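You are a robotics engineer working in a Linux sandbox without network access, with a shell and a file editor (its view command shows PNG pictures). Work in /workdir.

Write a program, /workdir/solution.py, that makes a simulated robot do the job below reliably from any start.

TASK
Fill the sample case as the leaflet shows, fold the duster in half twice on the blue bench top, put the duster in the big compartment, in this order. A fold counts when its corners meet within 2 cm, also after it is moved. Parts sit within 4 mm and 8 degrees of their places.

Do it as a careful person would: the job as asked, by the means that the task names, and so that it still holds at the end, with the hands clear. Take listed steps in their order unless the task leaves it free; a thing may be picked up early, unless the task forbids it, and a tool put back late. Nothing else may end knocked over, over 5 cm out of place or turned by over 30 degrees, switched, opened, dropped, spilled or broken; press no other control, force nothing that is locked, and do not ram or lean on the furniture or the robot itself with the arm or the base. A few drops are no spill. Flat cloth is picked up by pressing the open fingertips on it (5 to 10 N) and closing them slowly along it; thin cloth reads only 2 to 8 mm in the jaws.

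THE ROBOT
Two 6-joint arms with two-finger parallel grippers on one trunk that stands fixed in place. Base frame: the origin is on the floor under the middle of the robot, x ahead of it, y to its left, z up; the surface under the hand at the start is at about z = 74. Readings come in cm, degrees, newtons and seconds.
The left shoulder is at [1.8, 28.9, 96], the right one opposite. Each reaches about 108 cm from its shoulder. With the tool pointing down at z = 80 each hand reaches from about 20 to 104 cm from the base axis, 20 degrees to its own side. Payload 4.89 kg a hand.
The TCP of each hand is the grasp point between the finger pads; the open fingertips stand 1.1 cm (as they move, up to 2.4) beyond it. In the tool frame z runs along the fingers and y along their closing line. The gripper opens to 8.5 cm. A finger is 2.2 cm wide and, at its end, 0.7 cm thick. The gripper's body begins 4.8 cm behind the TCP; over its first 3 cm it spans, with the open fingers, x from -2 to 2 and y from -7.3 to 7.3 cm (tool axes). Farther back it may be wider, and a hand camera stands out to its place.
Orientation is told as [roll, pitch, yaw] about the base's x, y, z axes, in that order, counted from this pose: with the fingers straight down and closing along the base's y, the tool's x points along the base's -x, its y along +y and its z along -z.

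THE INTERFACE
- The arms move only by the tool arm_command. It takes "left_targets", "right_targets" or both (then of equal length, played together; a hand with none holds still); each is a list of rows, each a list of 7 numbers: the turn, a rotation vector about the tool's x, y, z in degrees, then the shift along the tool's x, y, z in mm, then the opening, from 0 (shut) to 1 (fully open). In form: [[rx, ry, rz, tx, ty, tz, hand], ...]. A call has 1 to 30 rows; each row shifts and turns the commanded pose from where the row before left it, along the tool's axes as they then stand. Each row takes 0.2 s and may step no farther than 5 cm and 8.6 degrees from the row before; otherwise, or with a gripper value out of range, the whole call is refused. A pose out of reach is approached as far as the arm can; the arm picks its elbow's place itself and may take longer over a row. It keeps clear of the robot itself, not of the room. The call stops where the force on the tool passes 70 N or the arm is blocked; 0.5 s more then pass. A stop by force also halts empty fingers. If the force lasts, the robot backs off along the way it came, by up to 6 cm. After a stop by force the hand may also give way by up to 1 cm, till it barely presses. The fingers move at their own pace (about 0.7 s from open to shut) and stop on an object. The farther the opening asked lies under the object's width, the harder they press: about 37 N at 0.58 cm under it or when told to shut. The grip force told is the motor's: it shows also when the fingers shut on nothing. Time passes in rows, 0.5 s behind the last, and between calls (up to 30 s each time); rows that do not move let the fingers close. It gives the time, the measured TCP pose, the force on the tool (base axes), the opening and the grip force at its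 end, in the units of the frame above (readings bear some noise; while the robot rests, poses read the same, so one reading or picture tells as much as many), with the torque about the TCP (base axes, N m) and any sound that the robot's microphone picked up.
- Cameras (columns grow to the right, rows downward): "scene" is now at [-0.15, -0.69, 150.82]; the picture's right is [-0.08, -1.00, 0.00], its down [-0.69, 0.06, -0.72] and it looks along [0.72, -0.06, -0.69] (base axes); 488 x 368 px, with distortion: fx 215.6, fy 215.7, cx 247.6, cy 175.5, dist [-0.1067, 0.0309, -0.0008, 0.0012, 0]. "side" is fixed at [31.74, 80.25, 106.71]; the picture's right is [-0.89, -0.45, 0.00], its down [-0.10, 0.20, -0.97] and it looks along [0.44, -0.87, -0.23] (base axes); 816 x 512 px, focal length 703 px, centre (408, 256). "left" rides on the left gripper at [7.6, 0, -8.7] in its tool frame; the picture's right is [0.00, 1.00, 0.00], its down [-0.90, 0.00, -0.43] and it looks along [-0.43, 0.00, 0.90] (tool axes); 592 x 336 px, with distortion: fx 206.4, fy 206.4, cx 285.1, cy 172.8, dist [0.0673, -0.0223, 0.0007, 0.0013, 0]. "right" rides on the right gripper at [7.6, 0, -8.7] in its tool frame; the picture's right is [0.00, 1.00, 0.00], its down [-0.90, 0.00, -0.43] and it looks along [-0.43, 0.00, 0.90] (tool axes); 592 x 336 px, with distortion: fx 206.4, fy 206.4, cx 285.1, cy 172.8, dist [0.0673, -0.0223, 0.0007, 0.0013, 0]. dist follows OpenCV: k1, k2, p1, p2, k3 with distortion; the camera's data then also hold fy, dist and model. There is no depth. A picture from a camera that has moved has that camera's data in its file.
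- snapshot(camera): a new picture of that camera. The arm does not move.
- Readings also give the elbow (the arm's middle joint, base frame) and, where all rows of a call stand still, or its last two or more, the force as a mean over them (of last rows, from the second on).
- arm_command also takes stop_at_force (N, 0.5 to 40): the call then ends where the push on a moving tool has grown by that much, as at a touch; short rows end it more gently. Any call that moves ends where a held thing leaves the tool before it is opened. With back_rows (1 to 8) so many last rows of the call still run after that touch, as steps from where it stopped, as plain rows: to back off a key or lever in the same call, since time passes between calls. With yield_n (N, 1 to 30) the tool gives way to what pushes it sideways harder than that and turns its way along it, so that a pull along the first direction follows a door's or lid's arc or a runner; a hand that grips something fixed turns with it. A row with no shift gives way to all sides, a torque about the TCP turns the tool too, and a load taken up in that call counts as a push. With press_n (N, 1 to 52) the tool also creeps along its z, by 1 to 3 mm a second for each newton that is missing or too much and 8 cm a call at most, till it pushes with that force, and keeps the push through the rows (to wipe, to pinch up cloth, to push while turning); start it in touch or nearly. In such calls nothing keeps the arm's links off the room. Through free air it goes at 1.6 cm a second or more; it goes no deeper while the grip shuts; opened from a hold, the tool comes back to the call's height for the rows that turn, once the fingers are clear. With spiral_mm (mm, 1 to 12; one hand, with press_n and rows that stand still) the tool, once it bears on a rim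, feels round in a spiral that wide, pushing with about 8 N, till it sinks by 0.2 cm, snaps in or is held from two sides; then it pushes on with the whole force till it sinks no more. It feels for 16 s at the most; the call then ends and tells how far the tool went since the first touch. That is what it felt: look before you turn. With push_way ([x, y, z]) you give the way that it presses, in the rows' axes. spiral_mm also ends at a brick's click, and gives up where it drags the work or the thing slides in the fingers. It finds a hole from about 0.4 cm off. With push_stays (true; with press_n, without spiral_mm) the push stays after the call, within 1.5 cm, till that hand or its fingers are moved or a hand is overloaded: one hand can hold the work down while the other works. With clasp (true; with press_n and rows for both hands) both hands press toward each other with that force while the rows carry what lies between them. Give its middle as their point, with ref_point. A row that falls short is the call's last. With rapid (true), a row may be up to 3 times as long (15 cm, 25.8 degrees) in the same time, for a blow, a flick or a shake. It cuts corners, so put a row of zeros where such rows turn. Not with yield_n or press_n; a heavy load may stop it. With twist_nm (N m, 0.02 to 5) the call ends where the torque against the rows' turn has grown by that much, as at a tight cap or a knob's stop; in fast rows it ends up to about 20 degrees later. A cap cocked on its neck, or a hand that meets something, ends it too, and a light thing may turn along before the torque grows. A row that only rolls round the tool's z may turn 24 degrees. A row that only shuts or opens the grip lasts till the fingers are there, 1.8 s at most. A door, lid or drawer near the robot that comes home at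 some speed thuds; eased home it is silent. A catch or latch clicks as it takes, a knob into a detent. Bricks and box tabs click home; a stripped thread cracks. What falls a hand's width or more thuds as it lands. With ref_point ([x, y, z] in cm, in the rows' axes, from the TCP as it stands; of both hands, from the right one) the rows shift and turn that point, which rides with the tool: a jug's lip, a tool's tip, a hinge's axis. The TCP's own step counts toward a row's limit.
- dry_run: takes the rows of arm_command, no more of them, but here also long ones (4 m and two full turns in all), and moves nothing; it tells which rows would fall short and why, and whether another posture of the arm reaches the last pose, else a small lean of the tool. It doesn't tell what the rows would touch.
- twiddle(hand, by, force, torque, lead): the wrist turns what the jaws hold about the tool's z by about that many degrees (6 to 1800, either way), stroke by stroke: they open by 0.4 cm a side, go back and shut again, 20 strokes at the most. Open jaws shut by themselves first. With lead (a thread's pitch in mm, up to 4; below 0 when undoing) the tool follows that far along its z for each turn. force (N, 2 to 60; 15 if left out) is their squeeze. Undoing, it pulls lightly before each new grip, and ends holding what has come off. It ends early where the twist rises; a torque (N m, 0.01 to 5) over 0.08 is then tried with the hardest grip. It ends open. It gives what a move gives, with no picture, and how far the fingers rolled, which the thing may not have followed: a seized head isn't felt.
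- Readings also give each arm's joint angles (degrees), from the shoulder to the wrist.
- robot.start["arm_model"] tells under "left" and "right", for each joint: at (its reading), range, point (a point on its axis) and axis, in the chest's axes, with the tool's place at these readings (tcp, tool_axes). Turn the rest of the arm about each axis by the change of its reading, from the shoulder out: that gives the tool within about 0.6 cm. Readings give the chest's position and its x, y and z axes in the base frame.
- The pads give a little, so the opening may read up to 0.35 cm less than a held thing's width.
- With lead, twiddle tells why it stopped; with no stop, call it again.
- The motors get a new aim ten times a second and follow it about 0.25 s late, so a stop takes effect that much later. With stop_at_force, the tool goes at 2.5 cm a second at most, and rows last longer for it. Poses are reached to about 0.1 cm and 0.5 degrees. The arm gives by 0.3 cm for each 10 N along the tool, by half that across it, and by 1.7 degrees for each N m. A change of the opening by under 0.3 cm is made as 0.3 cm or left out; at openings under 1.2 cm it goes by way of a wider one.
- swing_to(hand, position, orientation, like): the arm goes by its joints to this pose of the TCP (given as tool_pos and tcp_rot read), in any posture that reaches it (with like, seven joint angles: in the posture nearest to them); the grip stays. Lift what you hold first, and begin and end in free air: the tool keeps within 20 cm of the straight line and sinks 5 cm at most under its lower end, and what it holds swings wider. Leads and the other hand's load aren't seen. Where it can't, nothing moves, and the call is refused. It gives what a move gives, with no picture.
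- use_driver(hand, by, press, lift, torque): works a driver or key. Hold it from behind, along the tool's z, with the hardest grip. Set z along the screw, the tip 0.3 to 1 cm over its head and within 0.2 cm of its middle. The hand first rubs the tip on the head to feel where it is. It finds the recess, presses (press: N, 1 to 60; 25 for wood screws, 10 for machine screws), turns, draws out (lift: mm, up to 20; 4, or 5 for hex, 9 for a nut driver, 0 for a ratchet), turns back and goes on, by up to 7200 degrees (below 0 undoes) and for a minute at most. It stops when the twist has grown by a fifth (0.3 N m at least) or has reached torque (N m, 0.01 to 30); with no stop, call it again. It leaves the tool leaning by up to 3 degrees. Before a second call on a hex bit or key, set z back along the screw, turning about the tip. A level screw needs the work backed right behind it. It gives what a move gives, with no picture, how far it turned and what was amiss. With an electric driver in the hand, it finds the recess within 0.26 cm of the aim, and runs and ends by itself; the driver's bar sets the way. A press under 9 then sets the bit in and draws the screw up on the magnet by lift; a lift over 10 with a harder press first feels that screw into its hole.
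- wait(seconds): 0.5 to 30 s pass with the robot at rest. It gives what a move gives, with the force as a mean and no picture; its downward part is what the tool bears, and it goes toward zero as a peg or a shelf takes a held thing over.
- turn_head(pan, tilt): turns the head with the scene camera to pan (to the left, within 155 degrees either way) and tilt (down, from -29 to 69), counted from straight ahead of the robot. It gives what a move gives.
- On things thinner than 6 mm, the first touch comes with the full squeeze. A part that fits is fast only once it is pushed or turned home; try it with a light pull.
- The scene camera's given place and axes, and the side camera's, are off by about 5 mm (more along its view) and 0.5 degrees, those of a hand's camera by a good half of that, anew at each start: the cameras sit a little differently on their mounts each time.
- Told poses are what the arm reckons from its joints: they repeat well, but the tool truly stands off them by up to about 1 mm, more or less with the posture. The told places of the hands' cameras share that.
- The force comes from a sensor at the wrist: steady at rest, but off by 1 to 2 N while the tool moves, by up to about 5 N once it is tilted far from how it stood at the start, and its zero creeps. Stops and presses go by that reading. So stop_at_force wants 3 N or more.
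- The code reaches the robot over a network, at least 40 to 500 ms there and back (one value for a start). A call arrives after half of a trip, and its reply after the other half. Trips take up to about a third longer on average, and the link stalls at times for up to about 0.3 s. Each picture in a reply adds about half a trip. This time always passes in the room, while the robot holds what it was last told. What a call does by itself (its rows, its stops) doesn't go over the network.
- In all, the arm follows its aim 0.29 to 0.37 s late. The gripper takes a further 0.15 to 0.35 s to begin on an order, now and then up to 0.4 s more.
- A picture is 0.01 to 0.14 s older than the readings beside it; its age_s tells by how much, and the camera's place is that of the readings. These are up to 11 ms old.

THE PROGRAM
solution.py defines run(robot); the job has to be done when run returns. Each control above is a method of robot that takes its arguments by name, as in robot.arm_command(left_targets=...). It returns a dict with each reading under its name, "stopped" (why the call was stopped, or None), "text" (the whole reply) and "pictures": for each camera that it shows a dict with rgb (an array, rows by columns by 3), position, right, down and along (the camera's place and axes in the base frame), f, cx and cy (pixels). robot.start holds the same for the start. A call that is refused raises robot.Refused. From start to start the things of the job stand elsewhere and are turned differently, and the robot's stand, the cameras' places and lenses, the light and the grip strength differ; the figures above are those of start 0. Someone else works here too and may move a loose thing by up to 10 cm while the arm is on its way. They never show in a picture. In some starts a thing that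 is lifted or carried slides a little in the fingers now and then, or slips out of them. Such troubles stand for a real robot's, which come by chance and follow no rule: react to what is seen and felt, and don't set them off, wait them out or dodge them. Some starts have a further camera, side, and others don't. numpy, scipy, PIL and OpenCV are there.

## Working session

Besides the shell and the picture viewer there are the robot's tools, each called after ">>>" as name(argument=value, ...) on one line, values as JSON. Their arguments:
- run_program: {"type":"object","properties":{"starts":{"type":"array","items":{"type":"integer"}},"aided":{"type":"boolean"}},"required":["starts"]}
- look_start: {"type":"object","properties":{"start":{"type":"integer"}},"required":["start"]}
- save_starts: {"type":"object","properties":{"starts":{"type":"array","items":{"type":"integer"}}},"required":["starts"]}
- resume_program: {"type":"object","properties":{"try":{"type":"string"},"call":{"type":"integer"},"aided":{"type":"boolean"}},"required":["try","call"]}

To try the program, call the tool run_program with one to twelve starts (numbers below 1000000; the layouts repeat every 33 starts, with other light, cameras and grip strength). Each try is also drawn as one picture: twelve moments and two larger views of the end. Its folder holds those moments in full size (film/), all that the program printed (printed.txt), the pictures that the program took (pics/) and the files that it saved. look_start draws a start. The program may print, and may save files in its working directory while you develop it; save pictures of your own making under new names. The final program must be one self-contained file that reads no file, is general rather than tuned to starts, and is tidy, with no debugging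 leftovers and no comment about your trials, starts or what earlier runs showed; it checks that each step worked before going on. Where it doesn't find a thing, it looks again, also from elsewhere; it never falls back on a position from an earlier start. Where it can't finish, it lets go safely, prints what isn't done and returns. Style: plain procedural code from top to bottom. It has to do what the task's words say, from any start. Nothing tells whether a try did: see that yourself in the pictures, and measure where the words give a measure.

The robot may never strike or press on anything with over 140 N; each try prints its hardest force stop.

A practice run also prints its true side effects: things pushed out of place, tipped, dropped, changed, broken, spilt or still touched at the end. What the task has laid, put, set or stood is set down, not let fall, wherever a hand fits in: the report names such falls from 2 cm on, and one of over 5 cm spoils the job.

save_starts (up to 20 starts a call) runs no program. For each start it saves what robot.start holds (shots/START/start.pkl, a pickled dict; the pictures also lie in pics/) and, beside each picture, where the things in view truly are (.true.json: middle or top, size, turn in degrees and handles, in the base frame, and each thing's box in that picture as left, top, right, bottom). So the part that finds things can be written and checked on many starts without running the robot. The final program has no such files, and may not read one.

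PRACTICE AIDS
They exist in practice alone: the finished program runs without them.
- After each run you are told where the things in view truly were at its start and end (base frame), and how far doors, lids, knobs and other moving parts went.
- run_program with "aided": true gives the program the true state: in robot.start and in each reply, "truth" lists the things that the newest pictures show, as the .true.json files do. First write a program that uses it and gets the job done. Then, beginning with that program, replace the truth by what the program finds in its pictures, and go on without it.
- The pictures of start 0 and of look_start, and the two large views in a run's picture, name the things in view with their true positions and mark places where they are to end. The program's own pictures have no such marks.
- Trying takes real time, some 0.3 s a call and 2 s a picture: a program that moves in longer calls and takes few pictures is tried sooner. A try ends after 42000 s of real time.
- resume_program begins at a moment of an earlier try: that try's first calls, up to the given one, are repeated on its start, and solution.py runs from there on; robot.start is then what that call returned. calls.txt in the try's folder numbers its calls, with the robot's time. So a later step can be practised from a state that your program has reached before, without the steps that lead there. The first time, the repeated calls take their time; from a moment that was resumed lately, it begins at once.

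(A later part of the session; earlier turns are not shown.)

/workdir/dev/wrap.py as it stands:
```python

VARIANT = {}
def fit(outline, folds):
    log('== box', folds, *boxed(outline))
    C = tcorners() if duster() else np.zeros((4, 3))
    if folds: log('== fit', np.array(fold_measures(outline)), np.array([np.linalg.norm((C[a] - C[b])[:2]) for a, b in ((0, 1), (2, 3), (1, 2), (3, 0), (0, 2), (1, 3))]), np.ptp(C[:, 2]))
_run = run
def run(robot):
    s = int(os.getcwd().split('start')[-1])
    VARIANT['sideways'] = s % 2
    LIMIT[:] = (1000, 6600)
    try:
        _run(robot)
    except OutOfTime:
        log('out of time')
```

```bash
cd /workdir && wc -l dev/const.py dev/core.py dev/see.py dev/parts.py dev/clsee.py dev/cloth.py dev/main.py dev/dbg.py dev/wrap.py && cat dev/const.py dev/core.py
```

```text
   48 dev/const.py
  223 dev/core.py
  321 dev/see.py
  382 dev/parts.py
  113 dev/clsee.py
  386 dev/cloth.py
   65 dev/main.py
   31 dev/dbg.py
   15 dev/wrap.py
 1584 total
import cv2
import numpy as np
from scipy.spatial.transform import Rotation

# Lengths are in cm and angles in degrees, all in the base frame.
HANDS = ('left', 'right')
SIDE = {'left': 1.0, 'right': -1.0}
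OTHER = {'left': 'right', 'right': 'left'}
DOWN = np.diag([-1.0, 1.0, -1.0])
JAWS = 8.5
CAMERA = np.array([7.6, 0.0, -8.7])
# The x and z of the upper front edge of the robot's trunk.
TRUNK = np.array([15.4, 80.0])

# The heights of the bench top, of the pockets' floor and of the foam.
BENCH, FLOOR, FOAM = 74.0, 74.5, 75.3
# The heights of a held part's underside on its way and over its pocket.
CARRY, HOVER = 78.5, 77.4
# The parts in the leaflet's order: their width, length and height, and the middle of their pockets in the case's frame.
STICKS = ('red', 'orange', 'yellow', 'green', 'blue', 'purple', 'pink', 'white')
PARTS = STICKS + ('battery pack', 'remote')
SIZE = {**{name: (1.2, 8.0, 1.5) for name in STICKS}, 'battery pack': (3.0, 5.0, 2.2), 'remote': (3.4, 8.0, 1.7)}
PLACE = {**{name: (3.272 * (k - 3.5), 10.4) for k, name in enumerate(STICKS)},
         'battery pack': (9.93, -10.35), 'remote': (9.93, -1.12), 'duster': (-4.0, -6.0)}
PLAY = 0.15
DOME = 0.25
ON_ITS_SIDE = 1.32
DIP = 9.0
# Half sizes of the case, of its big compartment and of the battery's label.
CASE = np.array([14.5, 16.5])
COMPARTMENT = np.array([9.78, 9.8])
LABEL = np.array([1.75, 1.15])
# The duster's side, the spacing of its outline's points, how much of it a pinch gathers, and how far it overhangs to be taken.
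DUSTER = 30.0
STRIDE = 0.2
CELL = 0.12
BITE = 3.6
OVERHANG = 2.5
INSET = 1.8
MARGIN = 2.3
# The robot's time, in seconds, after which nothing is begun anew.
PATIENCE = 1800.0
# Each thing's colour in full light, in a picture that is balanced on the bench top.
COLOUR = {'red': (262, 69, 62), 'orange': (290, 170, 66), 'yellow': (284, 264, 82), 'green': (74, 220, 110),
          'blue': (69, 152, 275), 'purple': (183, 102, 252), 'pink': (292, 194, 254), 'white': (283, 285, 287),
          'bench': (100, 147, 200)}

state = {}


# ---------------------------------------------------------------- geometry

def unit(v):
    v = np.asarray(v, float)
    return v / max(np.linalg.norm(v), 1e-9)


def heading(degrees):
    return np.array([np.cos(np.radians(degrees)), np.sin(np.radians(degrees))])


def bearing(v):
    return float(np.degrees(np.arctan2(v[1], v[0])))


def across(v):
    return np.array([-v[1], v[0]])


def wrap(angle, period=360.0):
    return (angle + period / 2) % period - period / 2


def pose(xy, z, yaw=0.0, lean=(0.0, 0.0)):
    """A tool pose: x, y, z, yaw, and the degrees by which the fingers lean toward +x and +y."""
    return np.array([xy[0], xy[1], z, yaw, lean[0], lean[1]], float)


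def axes(q):
    lean = Rotation.from_rotvec([q[5], -q[4], 0.0], degrees=True)
    return (lean * Rotation.from_euler('z', q[3], degrees=True)).as_matrix() @ DOWN


def pose_of(position, R):
    lean = unit(R[:2, 2]) * np.degrees(np.arccos(np.clip(-R[2, 2], -1, 1)))
    upright = axes(pose((0, 0), 0, 0, lean)) @ DOWN
    return pose(position, position[2], bearing(-(upright.T @ R)[:, 0]), lean)


def shoulder(hand):
    return np.array([6.0, 42.0 * SIDE[hand], 96.0])


def posture(hand, q):
    """The arm's span from shoulder to wrist, the bearing of its plane, its last three joint angles, and the wrist's place."""
    R = axes(q)
    wrist = q[:3] - 24.2 * R[:, 2] - shoulder(hand)
    offset = -13.4 * SIDE[hand]
    plane = bearing(wrist) - np.degrees(np.arcsin(np.clip(offset / np.hypot(*wrist[:2]), -1, 1)))
    normal = np.append(across(heading(plane)), 0.0)
    link = unit(np.cross(R[:, 2], normal))
    reach = wrist - 10.0 * link - offset * normal
    span = np.linalg.norm(reach)
    forearm = np.arccos(reach[2] / span) + np.arccos(np.clip((span ** 2 + 39.2 ** 2 - 42.5 ** 2) / (78.4 * span), -1, 1))
    pitch = np.degrees(forearm + np.arctan2(link[2], link[:2] @ heading(plane)))
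    bend = np.degrees(np.arccos(np.clip(R[:, 2] @ normal, -1, 1)))
    roll = np.degrees(np.arctan2(R[:, 1] @ link, -R[:, 0] @ link))
    return span, plane, pitch, bend, roll, shoulder(hand) + reach


def reachable(hand, q, most=80.6):
    span, _, pitch, bend, roll, wrist = posture(hand, q)
    from_trunk = np.linalg.norm(np.maximum(wrist[[0, 2]] - TRUNK, 0))
    return 19.0 < span < most and 0.0 < pitch < 268.0 and 20.0 < bend < 160.0 and abs(roll) < 160.0 and from_trunk > 7.8


def unwound(hand, q):
    """The same pose with its yaw counted so that the wrist gets there without meeting its stop."""
    q = q.copy()
    _, plane, _, _, roll, _ = posture(hand, q)
    q[3] = plane - roll + wrap(q[3] - plane + roll)
    return q


# ---------------------------------------------------------------- moving

def call(name, **arguments):
    reply = getattr(state['robot'], name)(**arguments)
    state['now'] = {**state['now'], **reply}
    return reply


def where(hand):
    R = Rotation.from_euler('xyz', state['now'][hand + '_tcp_rot'], degrees=True).as_matrix() @ DOWN
    return unwound(hand, pose_of(state['now'][hand + '_tool_pos'], R))


def gap(hand):
    return state['now'][hand + '_finger_gap']


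def row(a, b, opening):
    Ra = axes(a)
    turn = Rotation.from_matrix(Ra.T @ axes(b)).as_rotvec(degrees=True)
    return [float(v) for v in (*turn, *(Ra.T @ (b[:3] - a[:3]) * 10), np.clip(opening / JAWS, 0, 1))]


def move(paths, opening=None, step=4.8, **options):
    """Takes each hand of paths through its list of poses, the hands in step. Returns why it stopped, if it did."""
    if opening is not None:
        state['opening'].update({hand: opening for hand in paths})
    last = {hand: where(hand) for hand in paths}
    rows = {hand: [] for hand in paths}
    for goals in zip(*paths.values()):
        goals = {hand: unwound(hand, q) for hand, q in zip(paths, goals)}
        count = 1
        for hand, q in goals.items():
            way = np.linspace(last[hand], q, 5)
            turn = 4 * max(np.linalg.norm(row(a, b, 0)[:3]) for a, b in zip(way, way[1:]))
            count = max(count, int(np.ceil(max(np.linalg.norm(q[:3] - last[hand][:3]) / step, turn / 8.1))))
        for hand, q in goals.items():
            way = np.linspace(last[hand], q, count + 1)
            rows[hand] += [row(a, b, state['opening'][hand]) for a, b in zip(way, way[1:])]
        last = goals
    for first in range(0, len(next(iter(rows.values()))), 30):
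        reply = call('arm_command', **{hand + '_targets': rows[hand][first:first + 30] for hand in rows}, **options)
        if reply['stopped']:
            return reply['stopped']
    return None


def go(hand, *path, **options):
    return move({hand: path}, **options)


def jaws(hands, *openings, **options):
    """Works the fingers through these openings while the hands stay."""
    for hand in hands:
        state['opening'][hand] = openings[-1]
    rows = [[0.0] * 6 + [float(np.clip(o / JAWS, 0, 1))] for o in openings]
    return call('arm_command', **{hand + '_targets': rows for hand in hands}, **options)['stopped']


def shifted(q, dx=0.0, dy=0.0, dz=0.0):
    return q + [dx, dy, dz, 0, 0, 0]


def drawn_back(q, distance):
    return shifted(q, *(-distance * axes(q)[:, 2]))


def at_height(q, z):
    return pose(q, z, q[3], q[4:])


def leaning(hand, xy, z, yaw, least=0.0):
    """The pose at this place that leans outward just as far as the arm's reach asks."""
    outward = unit(np.asarray(xy[:2]) - shoulder(hand)[:2])
    for lean in np.arange(least, 56.0, 2.5):
        q = pose(xy, z, yaw, outward * lean)
        if reachable(hand, q):
            break
    return q


def finger_length(opening):
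    """How far the fingertips stand beyond the TCP."""
    return np.sqrt(5.715 ** 2 - (opening / 2 - 0.6) ** 2) - 3.285


def tips_at(xy, z, yaw, opening, pitch=0.0, roll=0.0):
    """The pose with the fingertips' middle over xy and their lowest corner at z."""
    q = pose(xy, z, yaw, heading(yaw) * pitch + heading(yaw + 90) * roll)
    R = axes(q)
    q[:3] -= finger_length(opening) * R[:, 2]
    q[2] += 1.1 * abs(R[2, 0]) + (opening / 2 + 0.7) * abs(R[2, 1])
    return q


def viewing(hand, target, yaw, distance, aside=0.0, least=0):
    """A pose from which the hand's camera sees the target clear of the fingers, or None."""
    for pitch in range(least, 46, 5):
        q = pose(target, target[2], yaw, heading(yaw) * pitch)
        q[:3] -= axes(q) @ (CAMERA + distance * unit([-0.18, 0, 1]) + [0, aside, 0])
        if reachable(hand, q) and q[2] > 82 and (q[:3] + axes(q) @ CAMERA)[0] < 100:
            return q
    return None


def travel(hand, *path, **options):
    """Takes an empty hand along a path, first up and clear of the things on the bench."""
    q = where(hand)
    return go(hand, *([at_height(q, 85)] if q[2] < 84 else []), *path, **options)


def park(hand):
    rest = pose((52, 57 * SIDE[hand]), 100)
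    if np.linalg.norm(where(hand)[:3] - rest[:3]) > 1:
        travel(hand, at_height(where(hand), max(where(hand)[2], 90)), rest)


# ---------------------------------------------------------------- seeing

def project(picture, points):
    """Pixels of points in a picture; far outside it for points that the camera does not face."""
    rel = np.asarray(points, float) - picture['position']
    depth = rel @ picture['along']
    x, y = (rel @ picture[k] / np.maximum(depth, 1e-3) for k in ('right', 'down'))
    r2 = x * x + y * y
    k1, k2, p1, p2, k3 = picture.get('dist', (0, 0, 0, 0, 0))
    radial = 1 + r2 * (k1 + r2 * (k2 + r2 * k3))
    u = (x * radial + 2 * p1 * x * y + p2 * (r2 + 2 * x * x)) * picture['f'] + picture['cx']
    v = (y * radial + 2 * p2 * x * y + p1 * (r2 + 2 * y * y)) * picture.get('fy', picture['f']) + picture['cy']
    return np.where(((depth > 0.5) & (r2 < 3.2))[..., None], np.stack([u, v], -1), -1e4)


def unproject(picture, pixels, z):
    """Where the rays through these pixels meet the level z."""
    K = np.array([[picture['f'], 0, picture['cx']], [0, picture.get('fy', picture['f']), picture['cy']], [0, 0, 1.0]])
    flat = cv2.undistortPointsIter(np.asarray(pixels, float).reshape(-1, 1, 2), K,
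                                   np.asarray(picture.get('dist', np.zeros(5)), float), None, None,
                                   (cv2.TERM_CRITERIA_COUNT, 20, 0)).reshape(-1, 2)
    rays = flat[:, :1] * picture['right'] + flat[:, 1:] * picture['down'] + picture['along']
    return (picture['position'] + rays * ((z - picture['position'][2]) / np.minimum(rays[:, 2:], -1e-3)))[:, :2]


def plan_view(picture, image, origin, size, cell, z):
    """An image from this picture's camera, redrawn on the level z: x runs down the rows, y along the columns."""
    x, y = np.meshgrid(*(origin[k] + cell * np.arange(int(size[k] / cell)) for k in (0, 1)), indexing='ij')
    uv = project(picture, np.stack([x, y, np.full_like(x, z)], -1)).astype(np.float32)
    return cv2.remap(image, uv[..., 0], uv[..., 1], cv2.INTER_LINEAR, borderValue=0)
```

```bash
cd /workdir && cat dev/cloth.py
```

```text
# ---------------------------------------------------------------- holding the duster
# The duster is worked beside the case. It is taken by its faces where it overhangs the bench's front edge.
# A swing is the angle by which the fingers point down, a slant that by which they point toward the other hand.
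# A grip is the fingertips' x and y in a frame that rides with the cloth, the slant, and the camera's side (1 is outward).

def lane(hand, out):
    """The y that lies this far out from the case on this hand's side."""
    return SIDE[hand] * ((placed(state['case'], rectangle(CASE))[:, 1] * SIDE[hand]).max() + out)


def behind_edge(back, y):
    return np.array([state['front'] + back, y, 0.0])


def measure_bench():
    """Picks the side of the case that both hands reach better, finds the bench's front edge, and trues the head's camera."""
    outer = 'left' if lane('left', 0) < -lane('right', 4) else 'right'
    y = lane(outer, 15)
    park(OTHER[outer])
    travel(outer, viewing(outer, np.array([62, y, BENCH]), 0, 36))
    state.update(outer=outer, front=bench_front(look(outer), y))
    park(outer)
    picture = look('scene')
    case, _, share = fit_case([picture], state['case'], empty_pockets(), 0.01)
    shift = [state['front'] - bench_front(picture, y, state['front'], 2.5), (state['case'][1] - case[1]) * (share > 0.4), 0]
    log('head', np.array(shift), share, state['case'] - case)
    state['error']['scene'][:3] += [np.dot(picture[k], shift) for k in ('right', 'down', 'along')]
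    state['floor'] = cv2.dilate(np.maximum(yellow_map(look('scene'))[0], 0), np.ones((5, 41)))
    state['floor'][int((state['front'] - 41) / CELL):] = 0


def overhang_at(y):
    """How far the duster seems to overhang the bench here, as the head's camera sees it."""
    yellow, origin = yellow_map(look('scene'))
    columns = abs(origin[1] + CELL * np.arange(yellow.shape[1]) - y) < 20
    rows = (yellow - state['floor'] > 30)[:, columns].sum(1) > 4
    return state['front'] - origin[0] - CELL * rows.argmax() if rows.any() else None


def cloth_view(hand, xy, distance, pitch=0):
    """The duster's outline as the hand's camera sees it, looking at this place. None if it sees none."""
    park(OTHER[hand])
    views = [viewing(hand, raised(xy[:2], BENCH), 0, distance, -SIDE[hand] * aside, pitch) for aside in (0, 8, 16, 24)]
    q = min((q for q in views if q is not None), key=lambda q: max(q[4], 5), default=None)
    if q is None:
        return None
    travel(hand, q, opening=JAWS)
    outline = cloth_outline(look(hand))
    rep('look', hand)
    return outline


def fingertips(hand):
    q = where(hand)
    return q[:3] + finger_length(gap(hand)) * axes(q)[:, 2]


def holds(hands):
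    return all(0.04 < gap(hand) < 2.0 for hand in hands)


def clamp(hand, tip, swing, slant, camera, turn=0.0, openings=(0.0,)):
    """The pose for holding cloth by its faces with the lower fingertip here, as near these angles as the arm reaches."""
    level = axes(pose((0, 0), 0, -90 * SIDE[hand] * camera, (90, 0)))
    changes = [(change, more) for change in range(-36, 25, 3) for more in range(0, 46, 5) if swing + change > 25]
    for change, more in sorted(changes, key=lambda option: abs(option[0]) + 3 * option[1]) + [(0, 0)]:
        swung = Rotation.from_euler('zyz', [-SIDE[hand] * (slant + more), swing + change, turn], degrees=True).as_matrix()
        poses = [pose_of(tip + swung @ (-finger_length(opening), 0, opening / 2), swung @ level) for opening in openings]
        if all(reachable(hand, q, 80.0) for q in poses):
            break
    return poses[0]


def gather(sides, first, last, **options):
    """Takes the jaws slowly from one opening to the other, while the finger on the given side of each tool's y stays."""
    openings = [first, *np.linspace(first, last, 9), last]
    lagging = np.array([first, first, *openings[:-1]])
    steps = list(zip(-5 * np.diff(lagging), -10 * np.diff(finger_length(lagging)), np.array(openings) / JAWS))
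    state['opening'].update({hand: last for hand in sides})
    call('arm_command', **{hand + '_targets': [[0, 0, 0, 0, float(side * y), float(z), float(opening)] for y, z, opening in steps]
                           for hand, side in sides.items()}, **options)


def lower_fingers(hands):
    return {hand: -np.sign(axes(where(hand))[2, 1]) for hand in hands}


def pinch(outline):
    """Presses the open fingers down at the cloth's rim, if it can some way along from a corner, and shuts them along it.

    Returns the hand that holds the cloth, or None.
    """
    corners = cloth_corners(outline)
    sides = [(corner['index'] + way * int(9 / STRIDE)) % len(outline) for corner in corners
             for way, run in zip((1, -1), corner['runs']) if squareness(corner) > 0.7 and run > 12]
    rims = {*sides, *cv2.convexHull(np.float32(outline), returnPoints=False).ravel(), *range(0, len(outline), 15)}
    on_bench = (outline[:, 0] > state['front'] + 3) & (abs(within(state['case'], outline)) > CASE + 3).any(1)
    in_case = (abs(within(state['case'], outline) - PLACE['duster']) < COMPARTMENT - 1.0).all(1)
    merit = {k: min([5.0] + [np.linalg.norm(outline[k] - corner['tip']) for corner in corners]) + (k in sides) + np.random.rand()
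             for k in rims if on_bench[k] or in_case[k]}
    for hand, k in [(hand, k) for hand in (state['side'], OTHER[state['side']]) for k in sorted(merit, key=merit.get, reverse=True)]:
        inward = across(unit(outline[(k + 8) % len(outline)] - outline[k - 8]))
        if cv2.pointPolygonTest(np.float32(outline), tuple(np.float32(outline[k] - 3 * inward)), True) > -2.5:
            continue
        for pitch in (0, 10, -10, 20, -20):
            q = tips_at(outline[k] + inward * BITE / 2, FOAM if in_case[k] else BENCH, wrap(bearing(inward) - 90, 180), BITE, pitch)
            if workable(hand, q) and workable(hand, shifted(q, *(inward * BITE / 2))):
                park(OTHER[hand])
                travel(hand, shifted(q, dz=9), shifted(q, dz=0.6), opening=BITE)
                gather({hand: np.sign(axes(q)[:2, 1] @ inward)}, BITE, 0.0, press_n=7, push_way=[float(-v) for v in axes(q)[2]])
                go(hand, shifted(where(hand), dz=5), step=3.0)
                rep('pinched', hand)
                log('   side', k in sides)
                if 0.13 < gap(hand) < 2.0:
                    return hand
                release([hand])
                return None
    return None


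def slide(hand, start, goal):
    """Presses the open fingertips lightly on the cloth and slides it from one frame to the other."""
    q = shifted(tips_at(start, BENCH, wrap(start[2], 360), 8.0), dz=0.9)
    change = np.array([*(goal - start)[:2], 0, wrap(goal[2] - start[2]), 0, 0])
    travel(hand, shifted(q, dz=5), q, opening=8.0)
    shares = np.linspace(0, 1, int(max(np.linalg.norm(change[:2]) / 1.2, abs(change[3]) / 5)) + 2)
    go(hand, *[q] * 7, *(q + share * change for share in shares), press_n=4)
    rep('slid', hand)
    go(hand, shifted(where(hand), dz=5))


def take_edge(grasps, overhang):
    """Scoops up what overhangs the bench and shuts the jaws on it. Each hand's grasp is its y, slant and camera's side."""
    paths = {}
    for hand, (y, slant, camera) in grasps.items():
        path = [clamp(hand, np.array([state['front'] + x, y, BENCH + z]), 30, slant, camera, 0, (6.5, 6.5 * (z < 0)))
                for x, z in ((-overhang - 2.2, 0.5 - overhang), (-0.5, -min(overhang + 0.3, 4)), (-0.25, 0.2))]
        path = [shifted(q, -1.1 * abs(axes(q)[0, 0])) for q in path]
        paths[hand] = [shifted(path[0], dz=9), *path]
    for part, step in ((slice(2), 4.8), (slice(2, 4), 1.5)):
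        if (move({hand: path[part] for hand, path in paths.items()}, 6.5, step)
                or any(np.linalg.norm(where(hand)[:3] - path[part][-1][:3]) > 0.8 for hand, path in paths.items())):
            rep('scoop failed', *grasps)
            return False
    rep('scooped', *grasps)
    gather(lower_fingers(grasps), 6.5, 0.0)
    rep('taken', *grasps)
    return holds(grasps)


def held_pose(hand, grip, frame, height, swing):
    return clamp(hand, raised(placed(frame, grip[:2]), BENCH + height), swing, *grip[2:], frame[2])


def bring(grips, *steps, step=3.5, **options):
    """Takes the held cloth through these steps, each a frame, a height and a swing. Returns whether it is still held."""
    stopped = move({hand: [held_pose(hand, grip, *given) for given in steps] for hand, grip in grips.items()}, step=step, **options)
    rep('brought', *grips)
    return not stopped and holds(grips)


def hang(grips, y, length):
    """Lifts the held cloth till it hangs free in front of the bench."""
    tips = np.mean([fingertips(hand) for hand in grips], 0)
    move({hand: [shifted(where(hand), dz=3)] for hand in grips})
    return bring(grips, (behind_edge((tips[0] - state['front']) / 2, (tips[1] + y) / 2), length * 0.8, 80),
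                 (behind_edge(-6, y), length + 2, 90), step=4.5)


def drape(grips, y, length, way, wanted=3.4):
    """Draws the hanging cloth back over the bench's edge, at first this way, till it seems to overhang as far as wanted."""
    def comfortable(hand, back):
        q = held_pose(hand, grips[hand], behind_edge(back, y), 5, 90)
        return reachable(hand, q) and axes(q)[0, 2] < 0.6 and axes(q)[2, 2] < -0.55 and q[0] < 92

    most = next((back for back in range(34, 10, -1) if all(comfortable(hand, back) for hand in grips)), 10)
    log('   most', most)
    steps = [(behind_edge(-7, y), 14, 90)]
    for _ in range(10):
        if not bring(grips, *steps, (behind_edge(min(way, most), y), 6 + max(way - most, 0) / 0.7, 90), step=3.5):
            return False
        overhang = overhang_at(y)
        if overhang is None:
            return False
        excess = overhang - wanted
        rep('head'); log('   excess', way, excess)
        if abs(excess) < 0.9:
            return True
        if excess > 0:
            steps, way = [], way + max(0.75 * excess, 1.0, 1.35 * excess - 2.2)
        elif way > 3 and hang(grips, y, length):
            steps, way = [(behind_edge(-7, y), 14, 90)], max(way + excess - 1.5, 3)
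        else:
            break
    return False


def release(hands):
    """Lowers the hands near to the bench and lets the cloth go."""
    if max(fingertips(hand)[2] for hand in hands) > BENCH + 4.5:
        move({hand: [shifted(where(hand), dz=BENCH + 3.5 - fingertips(hand)[2])] for hand in hands}, step=3.0)
    jaws(hands, 4.5)
    move({hand: [drawn_back(where(hand), 8)] for hand in hands})
    rep('released', *hands)


def put_down():
    """Lays whatever the hands hold on the bench beside the case, and clears the hands."""
    hands = [hand for hand in HANDS if state['opening'][hand] == 0 and holds([hand])]
    for hand in HANDS:
        if hand not in hands:
            if where(hand)[2] < 82 and where(hand)[0] < state['front'] + 2:
                go(hand, shifted(where(hand), dx=-6), opening=4.5)
            park(hand)
            state['opening'][hand] = JAWS
    if hands:
        y = np.mean([fingertips(hand)[1] for hand in hands])
        half = np.ptp([fingertips(hand)[1] for hand in hands]) / 2
        grips = {hand: (0, SIDE[hand] * half, 20, -np.sign(SIDE[hand] * where(hand)[3])) for hand in hands}
        y = lane('left' if y > state['case'][1] else 'right', 19 if half else 14)
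        bring(grips, (behind_edge(2, y), 28 if half else 38, 90), (behind_edge(14, y), 24, 90), (behind_edge(17, y), 6, 90))
        release(hands)
        for hand in hands:
            park(hand)


# ---------------------------------------------------------------- spreading the duster

def find_duster(in_case=False):
    """The duster's outline, or None if it is not to be seen."""
    compartment = placed(state['case'], PLACE['duster'])
    views = [(hand, behind_edge(back, lane(hand, out)), 42) for back, out in ((14, 16), (30, 0), (8, 35))
             for hand in (state['side'], OTHER[state['side']])]
    for view in [(hand_for(compartment[1] + 8), compartment, 34)] * in_case + views:
        outline = cloth_view(*view)
        if outline is not None:
            state['side'] = 'left' if outline[:, 1].mean() > state['case'][1] else 'right'
            return outline
    return None


def take_tail(hand):
    """Takes the corner that overhangs the bench farthest. Returns how deep it lies in the jaws, or None."""
    tail = tail_of(cloth_outline(look('scene'), state['floor']))
    rep('head')
    if tail is None:
        return None
    depth, inward = state['front'] - tail['tip'][0] - 0.5, np.clip(wrap(tail['inward']), -30, 30)
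    log('   tail', tail['tip'], 'angle', round(tail['angle']), 'inward', round(wrap(tail['inward'])), np.array(tail['runs']), 'depth', depth)
    grasp = (tail['tip'][1] + 0.7 * depth * np.tan(np.radians(inward)), 10 if hand == state['outer'] else 28, 1)
    return depth if depth > 1.5 and take_edge({hand: grasp}, depth + 0.5) else None


def spread(outline):
    """Gets hold of two neighbouring corners, each the lowest point of the hanging duster, and lays it out by them."""
    first = pinch(outline)
    if first is None:
        return False
    second, outer = OTHER[first], state['outer']
    camera, y = -np.sign(SIDE[first] * where(first)[3]), lane(outer, 14)
    grips = {first: (0, 0, 0 if first == outer else 30, camera)}
    state['side'] = outer
    depths = [take_tail(second) if hang({first: (0, 0, 0, camera)}, y, 38) and drape(grips, y, 38, 12) else None]
    if None in depths:
        return False

    half, y = np.clip(np.linalg.norm(fingertips(first) - fingertips(second)) / 2, 7, 14.5), lane(outer, 19)
    grips = {first: (0, SIDE[first] * half, 25, camera), second: (0, SIDE[second] * half, 40, 1)}
    log('   half', half)
    if not (hang(grips, y, 29) and drape(grips, y, 29, 12)):
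        return False
    release([first])
    depths.append(take_tail(first))
    if None in depths:
        return False

    half = DUSTER / 2 - sum(depths) / np.sqrt(8) - 1.0
    grips = {hand: (0, SIDE[hand] * half, 40, 1) for hand in HANDS}
    if not (hang(grips, y, 29) and drape(grips, y, 29, 23, 0.2)) or fingertips(outer)[0] < state['front'] + 12:
        return False
    release(HANDS)
    return True


# ---------------------------------------------------------------- folding and stowing the duster

def offer_edge(folds, y):
    """Slides the cloth till the edge by which it is to be taken overhangs the bench. Returns the y of its ends, or None."""
    hand, pushed = state['outer'], False
    for attempt in range(8):
        outline = cloth_view(hand, behind_edge(5, y), 38)
        edge = None if outline is None else box_end(outline, folds) if folds else near_edge(outline)
        log('   edge', *(edge or [None]))
        if edge is None:
            return None
        frame, length = edge
        seen = np.array([state['front'] - outline[abs(outline[:, 1] - aside) < 1.1, 0].min(initial=frame[0] + DUSTER)
                         for aside in placed(frame, [(0, length / 2 - MARGIN), (0, MARGIN - length / 2)])[:, 1]])
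        # What overhangs droops, and so looks shorter from above than it is.
        overhangs = seen + 0.45 * np.maximum(seen - 1.0, 0)
        log('   overhangs', seen)
        if pushed and abs(frame[2]) < 8 and abs(overhangs.mean() - OVERHANG + 0.2) < 0.4 + 0.05 * attempt and seen.min() > 1.2:
            crossings = outline[abs(outline[:, 0] - state['front'] - 0.5) < 0.5, 1]
            return {'left': crossings.max(), 'right': crossings.min()}
        if abs(frame[2]) > 15:
            inside, goal, pushed = DUSTER / (4 if folds == 2 else 2), behind_edge(2, lane(hand, 19) if abs(frame[2]) > 40 else y), False
        elif seen.max() > 1.3 and not pushed:
            inside, goal = 8.0, behind_edge(2, y)
        else:
            frame[0] = state['front'] - overhangs.mean()
            if pushed or not folds:
                frame[2] = bearing((length - 2 * MARGIN, seen[0] - seen[1]))
            inside, goal, pushed = 5.0, behind_edge(-OVERHANG, y), True
        slide(hand, np.array([*placed(frame, (inside, 0)), frame[2]]), goal + (inside, 0, 0))
    return None


def take_near_edge(folds, y):
    """Takes the cloth by both ends of its near edge. Returns the grips, or None."""
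    ends = offer_edge(folds, y)
    if ends is None or not take_edge({hand: (ends[hand] - MARGIN * SIDE[hand], 20, 1) for hand in HANDS}, OVERHANG):
        return None
    return {hand: (0, SIDE[hand] * ((ends['left'] - ends['right']) / 2 - MARGIN), 20, 1) for hand in HANDS}


def along(frame, *steps):
    """Steps for the held cloth, each given as a distance along the frame's x, a height and a swing."""
    return [(np.array([*placed(frame, (x, 0)), frame[2]]), height, swing) for x, height, swing in steps]


def land(grips, frame, inset, sideways=False):
    """Sets the held edge down so that it comes to lie along this frame's y, and draws the fingers out from under it."""
    if sideways:
        if not bring(grips, *along(frame, (inset + 3.5, 5.0, 55), (inset + 1, 2.5, 45), (inset, 1.2, 42)), step=1.2):
            return False
        gather(lower_fingers(HANDS), 0.0, 3.0)
        rep('opened', *HANDS)
        move({hand: [shifted(where(hand), *(heading(frame[2] + 90) * SIDE[hand] * (MARGIN + 2.3)), 0.5)] for hand in HANDS}, step=0.8)
        rep('released', *HANDS)
        return True
    if not bring(grips, *along(frame, (inset + 3.2, 4.5, 60), (inset + 0.8, 2.3, 60)), step=1.2):
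        return False
    gather(lower_fingers(HANDS), 0.0, 3.0)
    rep('opened', *HANDS)
    move({hand: [shifted(where(hand), *(-4.0 * heading(frame[2])), 0.8)] for hand in HANDS}, step=0.8)
    rep('released', *HANDS)
    return True


def fold(folds):
    """Hangs the cloth by its near edge, lays the other half on the bench and brings the held edge over onto it."""
    y = lane(state['outer'], 12 if folds else 19)
    grips = take_near_edge(folds, y)
    if grips is None:
        return False
    half = grips['left'][1] + MARGIN
    for _ in range(2):
        if not (hang(grips, y, DUSTER - INSET) and bring(grips, *along(behind_edge(0, y), (-7, 17, 90), (24, 11, 90)), step=3.0)
                and bring(grips, *along(behind_edge(0, y), (19, 11, 88), (14, 10.5, 80), (11.5, 9.5, 72)), step=2.0)):
            return False
        below = [nearest_corner(cloth_outline(look(hand)), placed(behind_edge(2.5, y), (0, SIDE[hand] * half)), 6) for hand in HANDS]
        rep('below')
        log('   below', *[c and (np.round(c['tip'], 1).tolist(), round(c['angle']), round(squareness(c), 2)) for c in below])
        if all(corner is not None and abs(corner['angle'] - 90) < 25 for corner in below) and abs(edge_between(*below)[1] - 2 * half) < 2.5:
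            frame = edge_between(*below)[0]
            # The deeper the cloth lies in the jaws, the farther its other edge has been drawn onto the bench.
            deeper = 0.0 if folds else np.clip((frame[0] - state['front'] - 3.7) / 2, -0.8, 0.5)
            log('   insets', np.array([placed(frame, grip[:2])[0] - state['front'] - 0.3 for grip in grips.values()]), INSET + deeper)
            return land(grips, frame, INSET + deeper, not folds and VARIANT['sideways'])
    return False


def stow():
    """Takes the folded duster by its loose edges and lays it in the big compartment, the far side first."""
    y = lane(state['outer'], 12)
    grips = take_near_edge(2, y)
    if grips is None:
        return False
    reach, turn = DUSTER / 2 - 0.3 - INSET, wrap(state['case'][2], 90)
    near = np.array([*(placed(state['case'], PLACE['duster']) - heading(turn) * (reach + INSET) / 2), turn])
    log('   stow', placed(state['case'], PLACE['duster']), turn)
    return (bring(grips, *along(behind_edge(0, y), (1, 8, 45), (5, reach + 6, 70)), *along(near, (reach, reach + 6, 70)))
            and bring(grips, *along(near, (reach + 0.5, reach + 1, 70), (INSET + reach / 2, reach / 2 + 0.5, 62)), step=1.5)
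            and land(grips, near, INSET))
```

```bash
cd /workdir && cat dev/clsee.py dev/main.py dev/dbg.py dev/wrap.py d.sh
```

```text
# ---------------------------------------------------------------- seeing the duster
# A corner is a dict: its tip, the directions of its two edges, how far each runs straight, and its angle.

def bench_front(picture, y, near=60.0, doubt=10.0):
    """The x of the bench top's front edge."""
    blue = np.median(plan_view(picture, picture['colours'][..., 2], (near - doubt, y - 15), (2 * doubt, 30), 0.05, BENCH), 1)
    return near - doubt + 0.05 * (4 + np.argmax(blue[8:] - blue[:-8]))


def yellow_map(picture):
    """How yellow the bench and what is seen in front of it are, as a plan view, and that view's origin."""
    origin, (red, green, blue) = np.array([40.0, picture['position'][1] - 60]), cv2.split(picture['colours'])
    yellow = plan_view(picture, np.min([red, green, 2 * green - red + 40], 0) - blue, origin, (75, 120), CELL, BENCH + 0.2)
    return cv2.GaussianBlur(yellow, (0, 0), 1), origin


def cloth_outline(picture, ground=0):
    """The duster's outline as it would lie on the bench, as points STRIDE apart with the cloth on their left, or None."""
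    yellow, origin = yellow_map(picture)
    contours = cv2.findContours(np.uint8(yellow - ground > 30), cv2.RETR_EXTERNAL, cv2.CHAIN_APPROX_NONE)[0]
    outlines = [origin + CELL * contour[:, 0, ::-1] for contour in contours if cv2.contourArea(contour) * CELL ** 2 > 50]
    outlines = [points for points in outlines if state['front'] - 8 < points[:, 0].mean() < 108]
    if not outlines:
        return None
    points = max(outlines, key=lambda points: cv2.contourArea(np.float32(points)))
    points = points[::int(np.sign(cv2.contourArea(np.float32(points), True)))]
    points = np.mean([np.roll(points, k, 0) for k in (-1, 0, 1)], 0)
    run = np.cumsum(np.linalg.norm(points - np.roll(points, 1, 0), axis=1))
    return np.stack([np.interp(np.arange(run[0], run[-1], STRIDE), run, points[:, k]) for k in (0, 1)], 1)


def straight_run(points):
    """The line that these points begin with: a point on it, its direction, and how long they keep to it."""
    count = 8
    while count < len(points) and abs((points[3:count] - points[3]) @ across(unit(points[count] - points[3]))).max() < 0.45:
        count += 1
    first = points[3:min(count, 28)]
    return first.mean(0), unit(first[len(first) // 2:].mean(0) - first[:len(first) // 2].mean(0)), count * STRIDE


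def cloth_corners(outline):
    ahead, behind = (np.roll(outline, k, 0) - outline for k in (-10, 10))
    angles = np.degrees(np.arctan2(ahead[:, 0] * behind[:, 1] - ahead[:, 1] * behind[:, 0], (ahead * behind).sum(1))) % 360
    corners = []
    for k in np.flatnonzero((angles < 135) & (angles <= np.min([np.roll(angles, k) for k in range(-6, 7)], 0))):
        around = np.roll(outline, -k, 0)
        (a, u, m), (b, v, n) = straight_run(around[:200]), straight_run(around[:-200:-1])
        tip = a + u * ((b - a) @ across(v)) / (u @ across(v) + 1e-9)
        tip = outline[k] + unit(tip - outline[k]) * min(np.linalg.norm(tip - outline[k]), 0.5)
        corners.append({'index': k, 'tip': tip, 'edges': (u, v), 'runs': (m, n), 'angle': (bearing(v) - bearing(u)) % 360,
                        'inward': bearing(u + v)})
    return corners


def squareness(corner):
    """How much a corner of the outline looks like one of the duster's own corners lying flat, up to 1."""
    return min(min(corner['runs']) / 6, 1) - max(abs(corner['angle'] - 90) - 8, 0) / 45


def tail_of(outline, direction=180):
    """The corner that sticks out farthest along this bearing, or None."""
    corners = [] if outline is None else cloth_corners(outline)
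    return max(corners, key=lambda corner: corner['tip'] @ heading(direction) + 2 * squareness(corner), default=None)


def nearest_corner(outline, xy, radius):
    corners = [] if outline is None else [c for c in cloth_corners(outline) if np.linalg.norm(c['tip'] - xy) < radius]
    return max(corners, key=lambda corner: squareness(corner) - np.linalg.norm(corner['tip'] - xy) / 5, default=None)


def edge_between(left, right):
    """The edge between two corners: the frame in its middle, with x pointing into the cloth, and its length."""
    chord = left['tip'] - right['tip']
    return np.array([*(right['tip'] + chord / 2), wrap(bearing(chord) - 90)]), np.linalg.norm(chord)


def near_edge(outline):
    """The whole side of the duster that lies straight and faces the robot best, or None."""
    corners = [corner for corner in cloth_corners(outline) if squareness(corner) > 0.2]
    edges = []
    for left in corners:
        for right in corners:
            frame, length = edge_between(left, right)
            between = np.roll(outline, -left['index'], 0)[:(right['index'] - left['index']) % len(outline) + 1]
            if -4 < length - DUSTER < 2 and abs(frame[2]) < 45 and abs(within(frame, between)[:, 0]).max() < 2.5:
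                edges.append((frame, length))
    return min(edges, key=lambda edge: abs(wrap(edge[0][2])), default=None)


def boxed(outline):
    """The outline's bounding rectangle: its frame, with x along its length, its sides, and the share that is cloth."""
    middle, sides, angle = cv2.minAreaRect(np.float32(outline))
    frame = np.array([*middle, angle + 90 * (sides[1] > sides[0])])
    return frame, np.sort(sides)[::-1], cv2.contourArea(np.float32(outline)) / np.prod(sides)


def box_end(outline, folds):
    """The near end of the folded duster, as an edge."""
    frame, sides, _ = boxed(outline)
    if folds == 2 and abs(wrap(frame[2], 180)) > 45:
        frame, sides = frame + (0, 0, 90), sides[::-1]
    frame[2] = wrap(frame[2], 180)
    return np.array([*placed(frame, (-sides[0] / 2, 0)), frame[2]]), sides[1]


def fold_measures(outline):
    """The folded duster's width along the bench's edge, and its depth near each of its two sides."""
    frame = boxed(outline)[0]
    frame[2] = wrap(frame[2], 90)
    depth, side = within(frame, outline).T
    return np.ptp(side), *(np.ptp(depth[abs(side - end) < 2.5]) for end in (side.max(), side.min()))


# ---------------------------------------------------------------- the job

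def shaped(outline, folds, slack):
    """Whether the outline is that of the duster lying flat, or neatly folded this many times."""
    _, sides, share = boxed(outline)
    fit(outline, folds)
    if not folds:
        return share * np.prod(sides) > 540 and near_edge(outline) is not None
    width, *depths = fold_measures(outline)
    return abs(sides - (DUSTER / folds, DUSTER / 2)).max() < 0.9 + slack and share > 0.9 - slack / 10


def stowed(outline, slack):
    """Whether the outline is that of the folded duster, lying in the big compartment."""
    fit(outline, 3)
    inside = abs(within(state['case'], outline) - PLACE['duster']) < COMPARTMENT + 0.5
    return inside.all() and abs(boxed(outline)[1] - DUSTER / 2).max() < 2.8 + slack


def fold_and_stow():
    """Spreads the duster, folds it twice and stows it, beginning anew where it looks wrong. Returns how many steps stand."""
    done = tries = 0
    slack = 0.0
    while True:
        put_down()
        outline = find_duster(done == 3)
        log('== attempt', 0, min(done, 2))
        if outline is None:
            return 0
        if not (stowed(outline, slack) if done == 3 else shaped(outline, done, slack)) or tries > 1:
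            slack += 0.15 * (done > 0)
            done, tries, step = 0, 0, 'spread'
        else:
            step = ('fold', 'fold', 'stow', None)[done]
        if step is None or state['now']['time_s'] > PATIENCE:
            return done
        if step == 'spread':
            worked = spread(outline)
        else:
            worked = fold(done) if step == 'fold' else stow()
            done, tries = (done + 1, 0) if worked else (done, tries + 1)
        log('==', step, done, worked, state['now']['time_s'])


def run(robot):
    state.update(robot=robot, now=dict(robot.start), case=None, parts={}, seated=set(), hindered=set(), side='left',
                 opening={hand: JAWS for hand in HANDS},
                 error={camera: np.zeros(6) for camera in (*HANDS, 'scene')},
                 gain={camera: np.ones(3, np.float32) for camera in (*HANDS, 'scene')})
    if not find_case():
        print('Nothing is done: the sample case was not found.')
        return
    for hand in HANDS:
        calibrate(hand)
    missing = fill_case()
    log('left over', missing, state['now']['time_s'], int(time.time() - T0))
    measure_bench()
    log('zone', state['outer'], lane(state['outer'], 0), state['front'], VARIANT)
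    done = fold_and_stow()
    put_down()
    undone = [f'the {name} is not in its pocket' for name in missing]
    undone += ['the duster is not folded twice'] * (done < 2) + ['the duster is not in its compartment'] * (done < 3)
    print('Not done: ' + '; '.join(undone) + '.' if undone else 'Done.')

import pickle, time, os
T0 = time.time()
def log(*a):
    with open('log.txt', 'a') as f:
        print(*[np.round(x, 2).tolist() if isinstance(x, (np.ndarray, float)) else x for x in a], file=f)
def truth(name):
    return [t for t in state['now'].get('truth') or [] if t['name'] == name]
def duster():
    t = truth('duster'); return t[0] if t else None
def tcorners():
    return np.array(duster()['own_corners'])
def rep(tag, *hands):
    st = state['now']; d = duster()
    log(tag, '#%d' % state.get('n', 0), 't', st['time_s'], 'real', int(time.time() - T0), *[x for h in hands for x in (h[0], np.round(where(h), 1), 'F', st[h + '_wrist_force'], 'gap', gap(h))], (st['stopped'] or '')[:20], d and (d['own_corners'], d['lies_open'], d.get('top_z')))
_call = call
LIMIT = [900, 4000]
class OutOfTime(Exception): pass
def call(name, **kw):
    if state['now']['time_s'] > LIMIT[0] or time.time() - T0 > LIMIT[1]: raise OutOfTime()
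    r = _call(name, **kw)
    state['n'] = state.get('n', 0) + 1
    if name == 'snapshot':
        pickle.dump({'pic': r['pictures'][kw['camera']], 'now': {k: v for k, v in state['now'].items() if k not in ('pictures', 'text', 'arm_model')}, 'error': {k: v.copy() for k, v in state['error'].items()}, 'front': state.get('front'), 'case': state['case']}, open('s%03d_%s.pkl' % (state['n'], kw['camera']), 'wb'))
    if r.get('stopped') and 'as much as was asked' not in r['stopped']: log('   stopped:', r['stopped'][:100].replace('the force on the tool changed by as much as was asked','touch').split(';')[0])
    return r
DEBUG = 0
def init(robot):
    state.update(robot=robot, now=dict(robot.start), case=None, parts={}, seated=set(), hindered=set(),
                 error={h: np.zeros(6) for h in (*HANDS, 'scene')}, gain={h: np.ones(3, np.float32) for h in (*HANDS, 'scene')})
    state['opening'] = {h: (robot.start[h + '_finger_gap'] if robot.start[h + '_grip_force'] < 5 else 0) for h in HANDS}

VARIANT = {}
def fit(outline, folds):
    log('== box', folds, *boxed(outline))
    C = tcorners() if duster() else np.zeros((4, 3))
    if folds: log('== fit', np.array(fold_measures(outline)), np.array([np.linalg.norm((C[a] - C[b])[:2]) for a, b in ((0, 1), (2, 3), (1, 2), (3, 0), (0, 2), (1, 3))]), np.ptp(C[:, 2]))
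_run = run
def run(robot):
    s = int(os.getcwd().split('start')[-1])
    VARIANT['sideways'] = s % 2
    LIMIT[:] = (1000, 6600)
    try:
        _run(robot)
    except OutOfTime:
        log('out of time')
#!/bin/bash
cd /workdir; cat dev/const.py dev/core.py dev/see.py dev/parts.py dev/clsee.py dev/cloth.py dev/main.py dev/dbg.py dev/${1:-wrap}.py > solution.py; python3 -m py_compile solution.py && date
```

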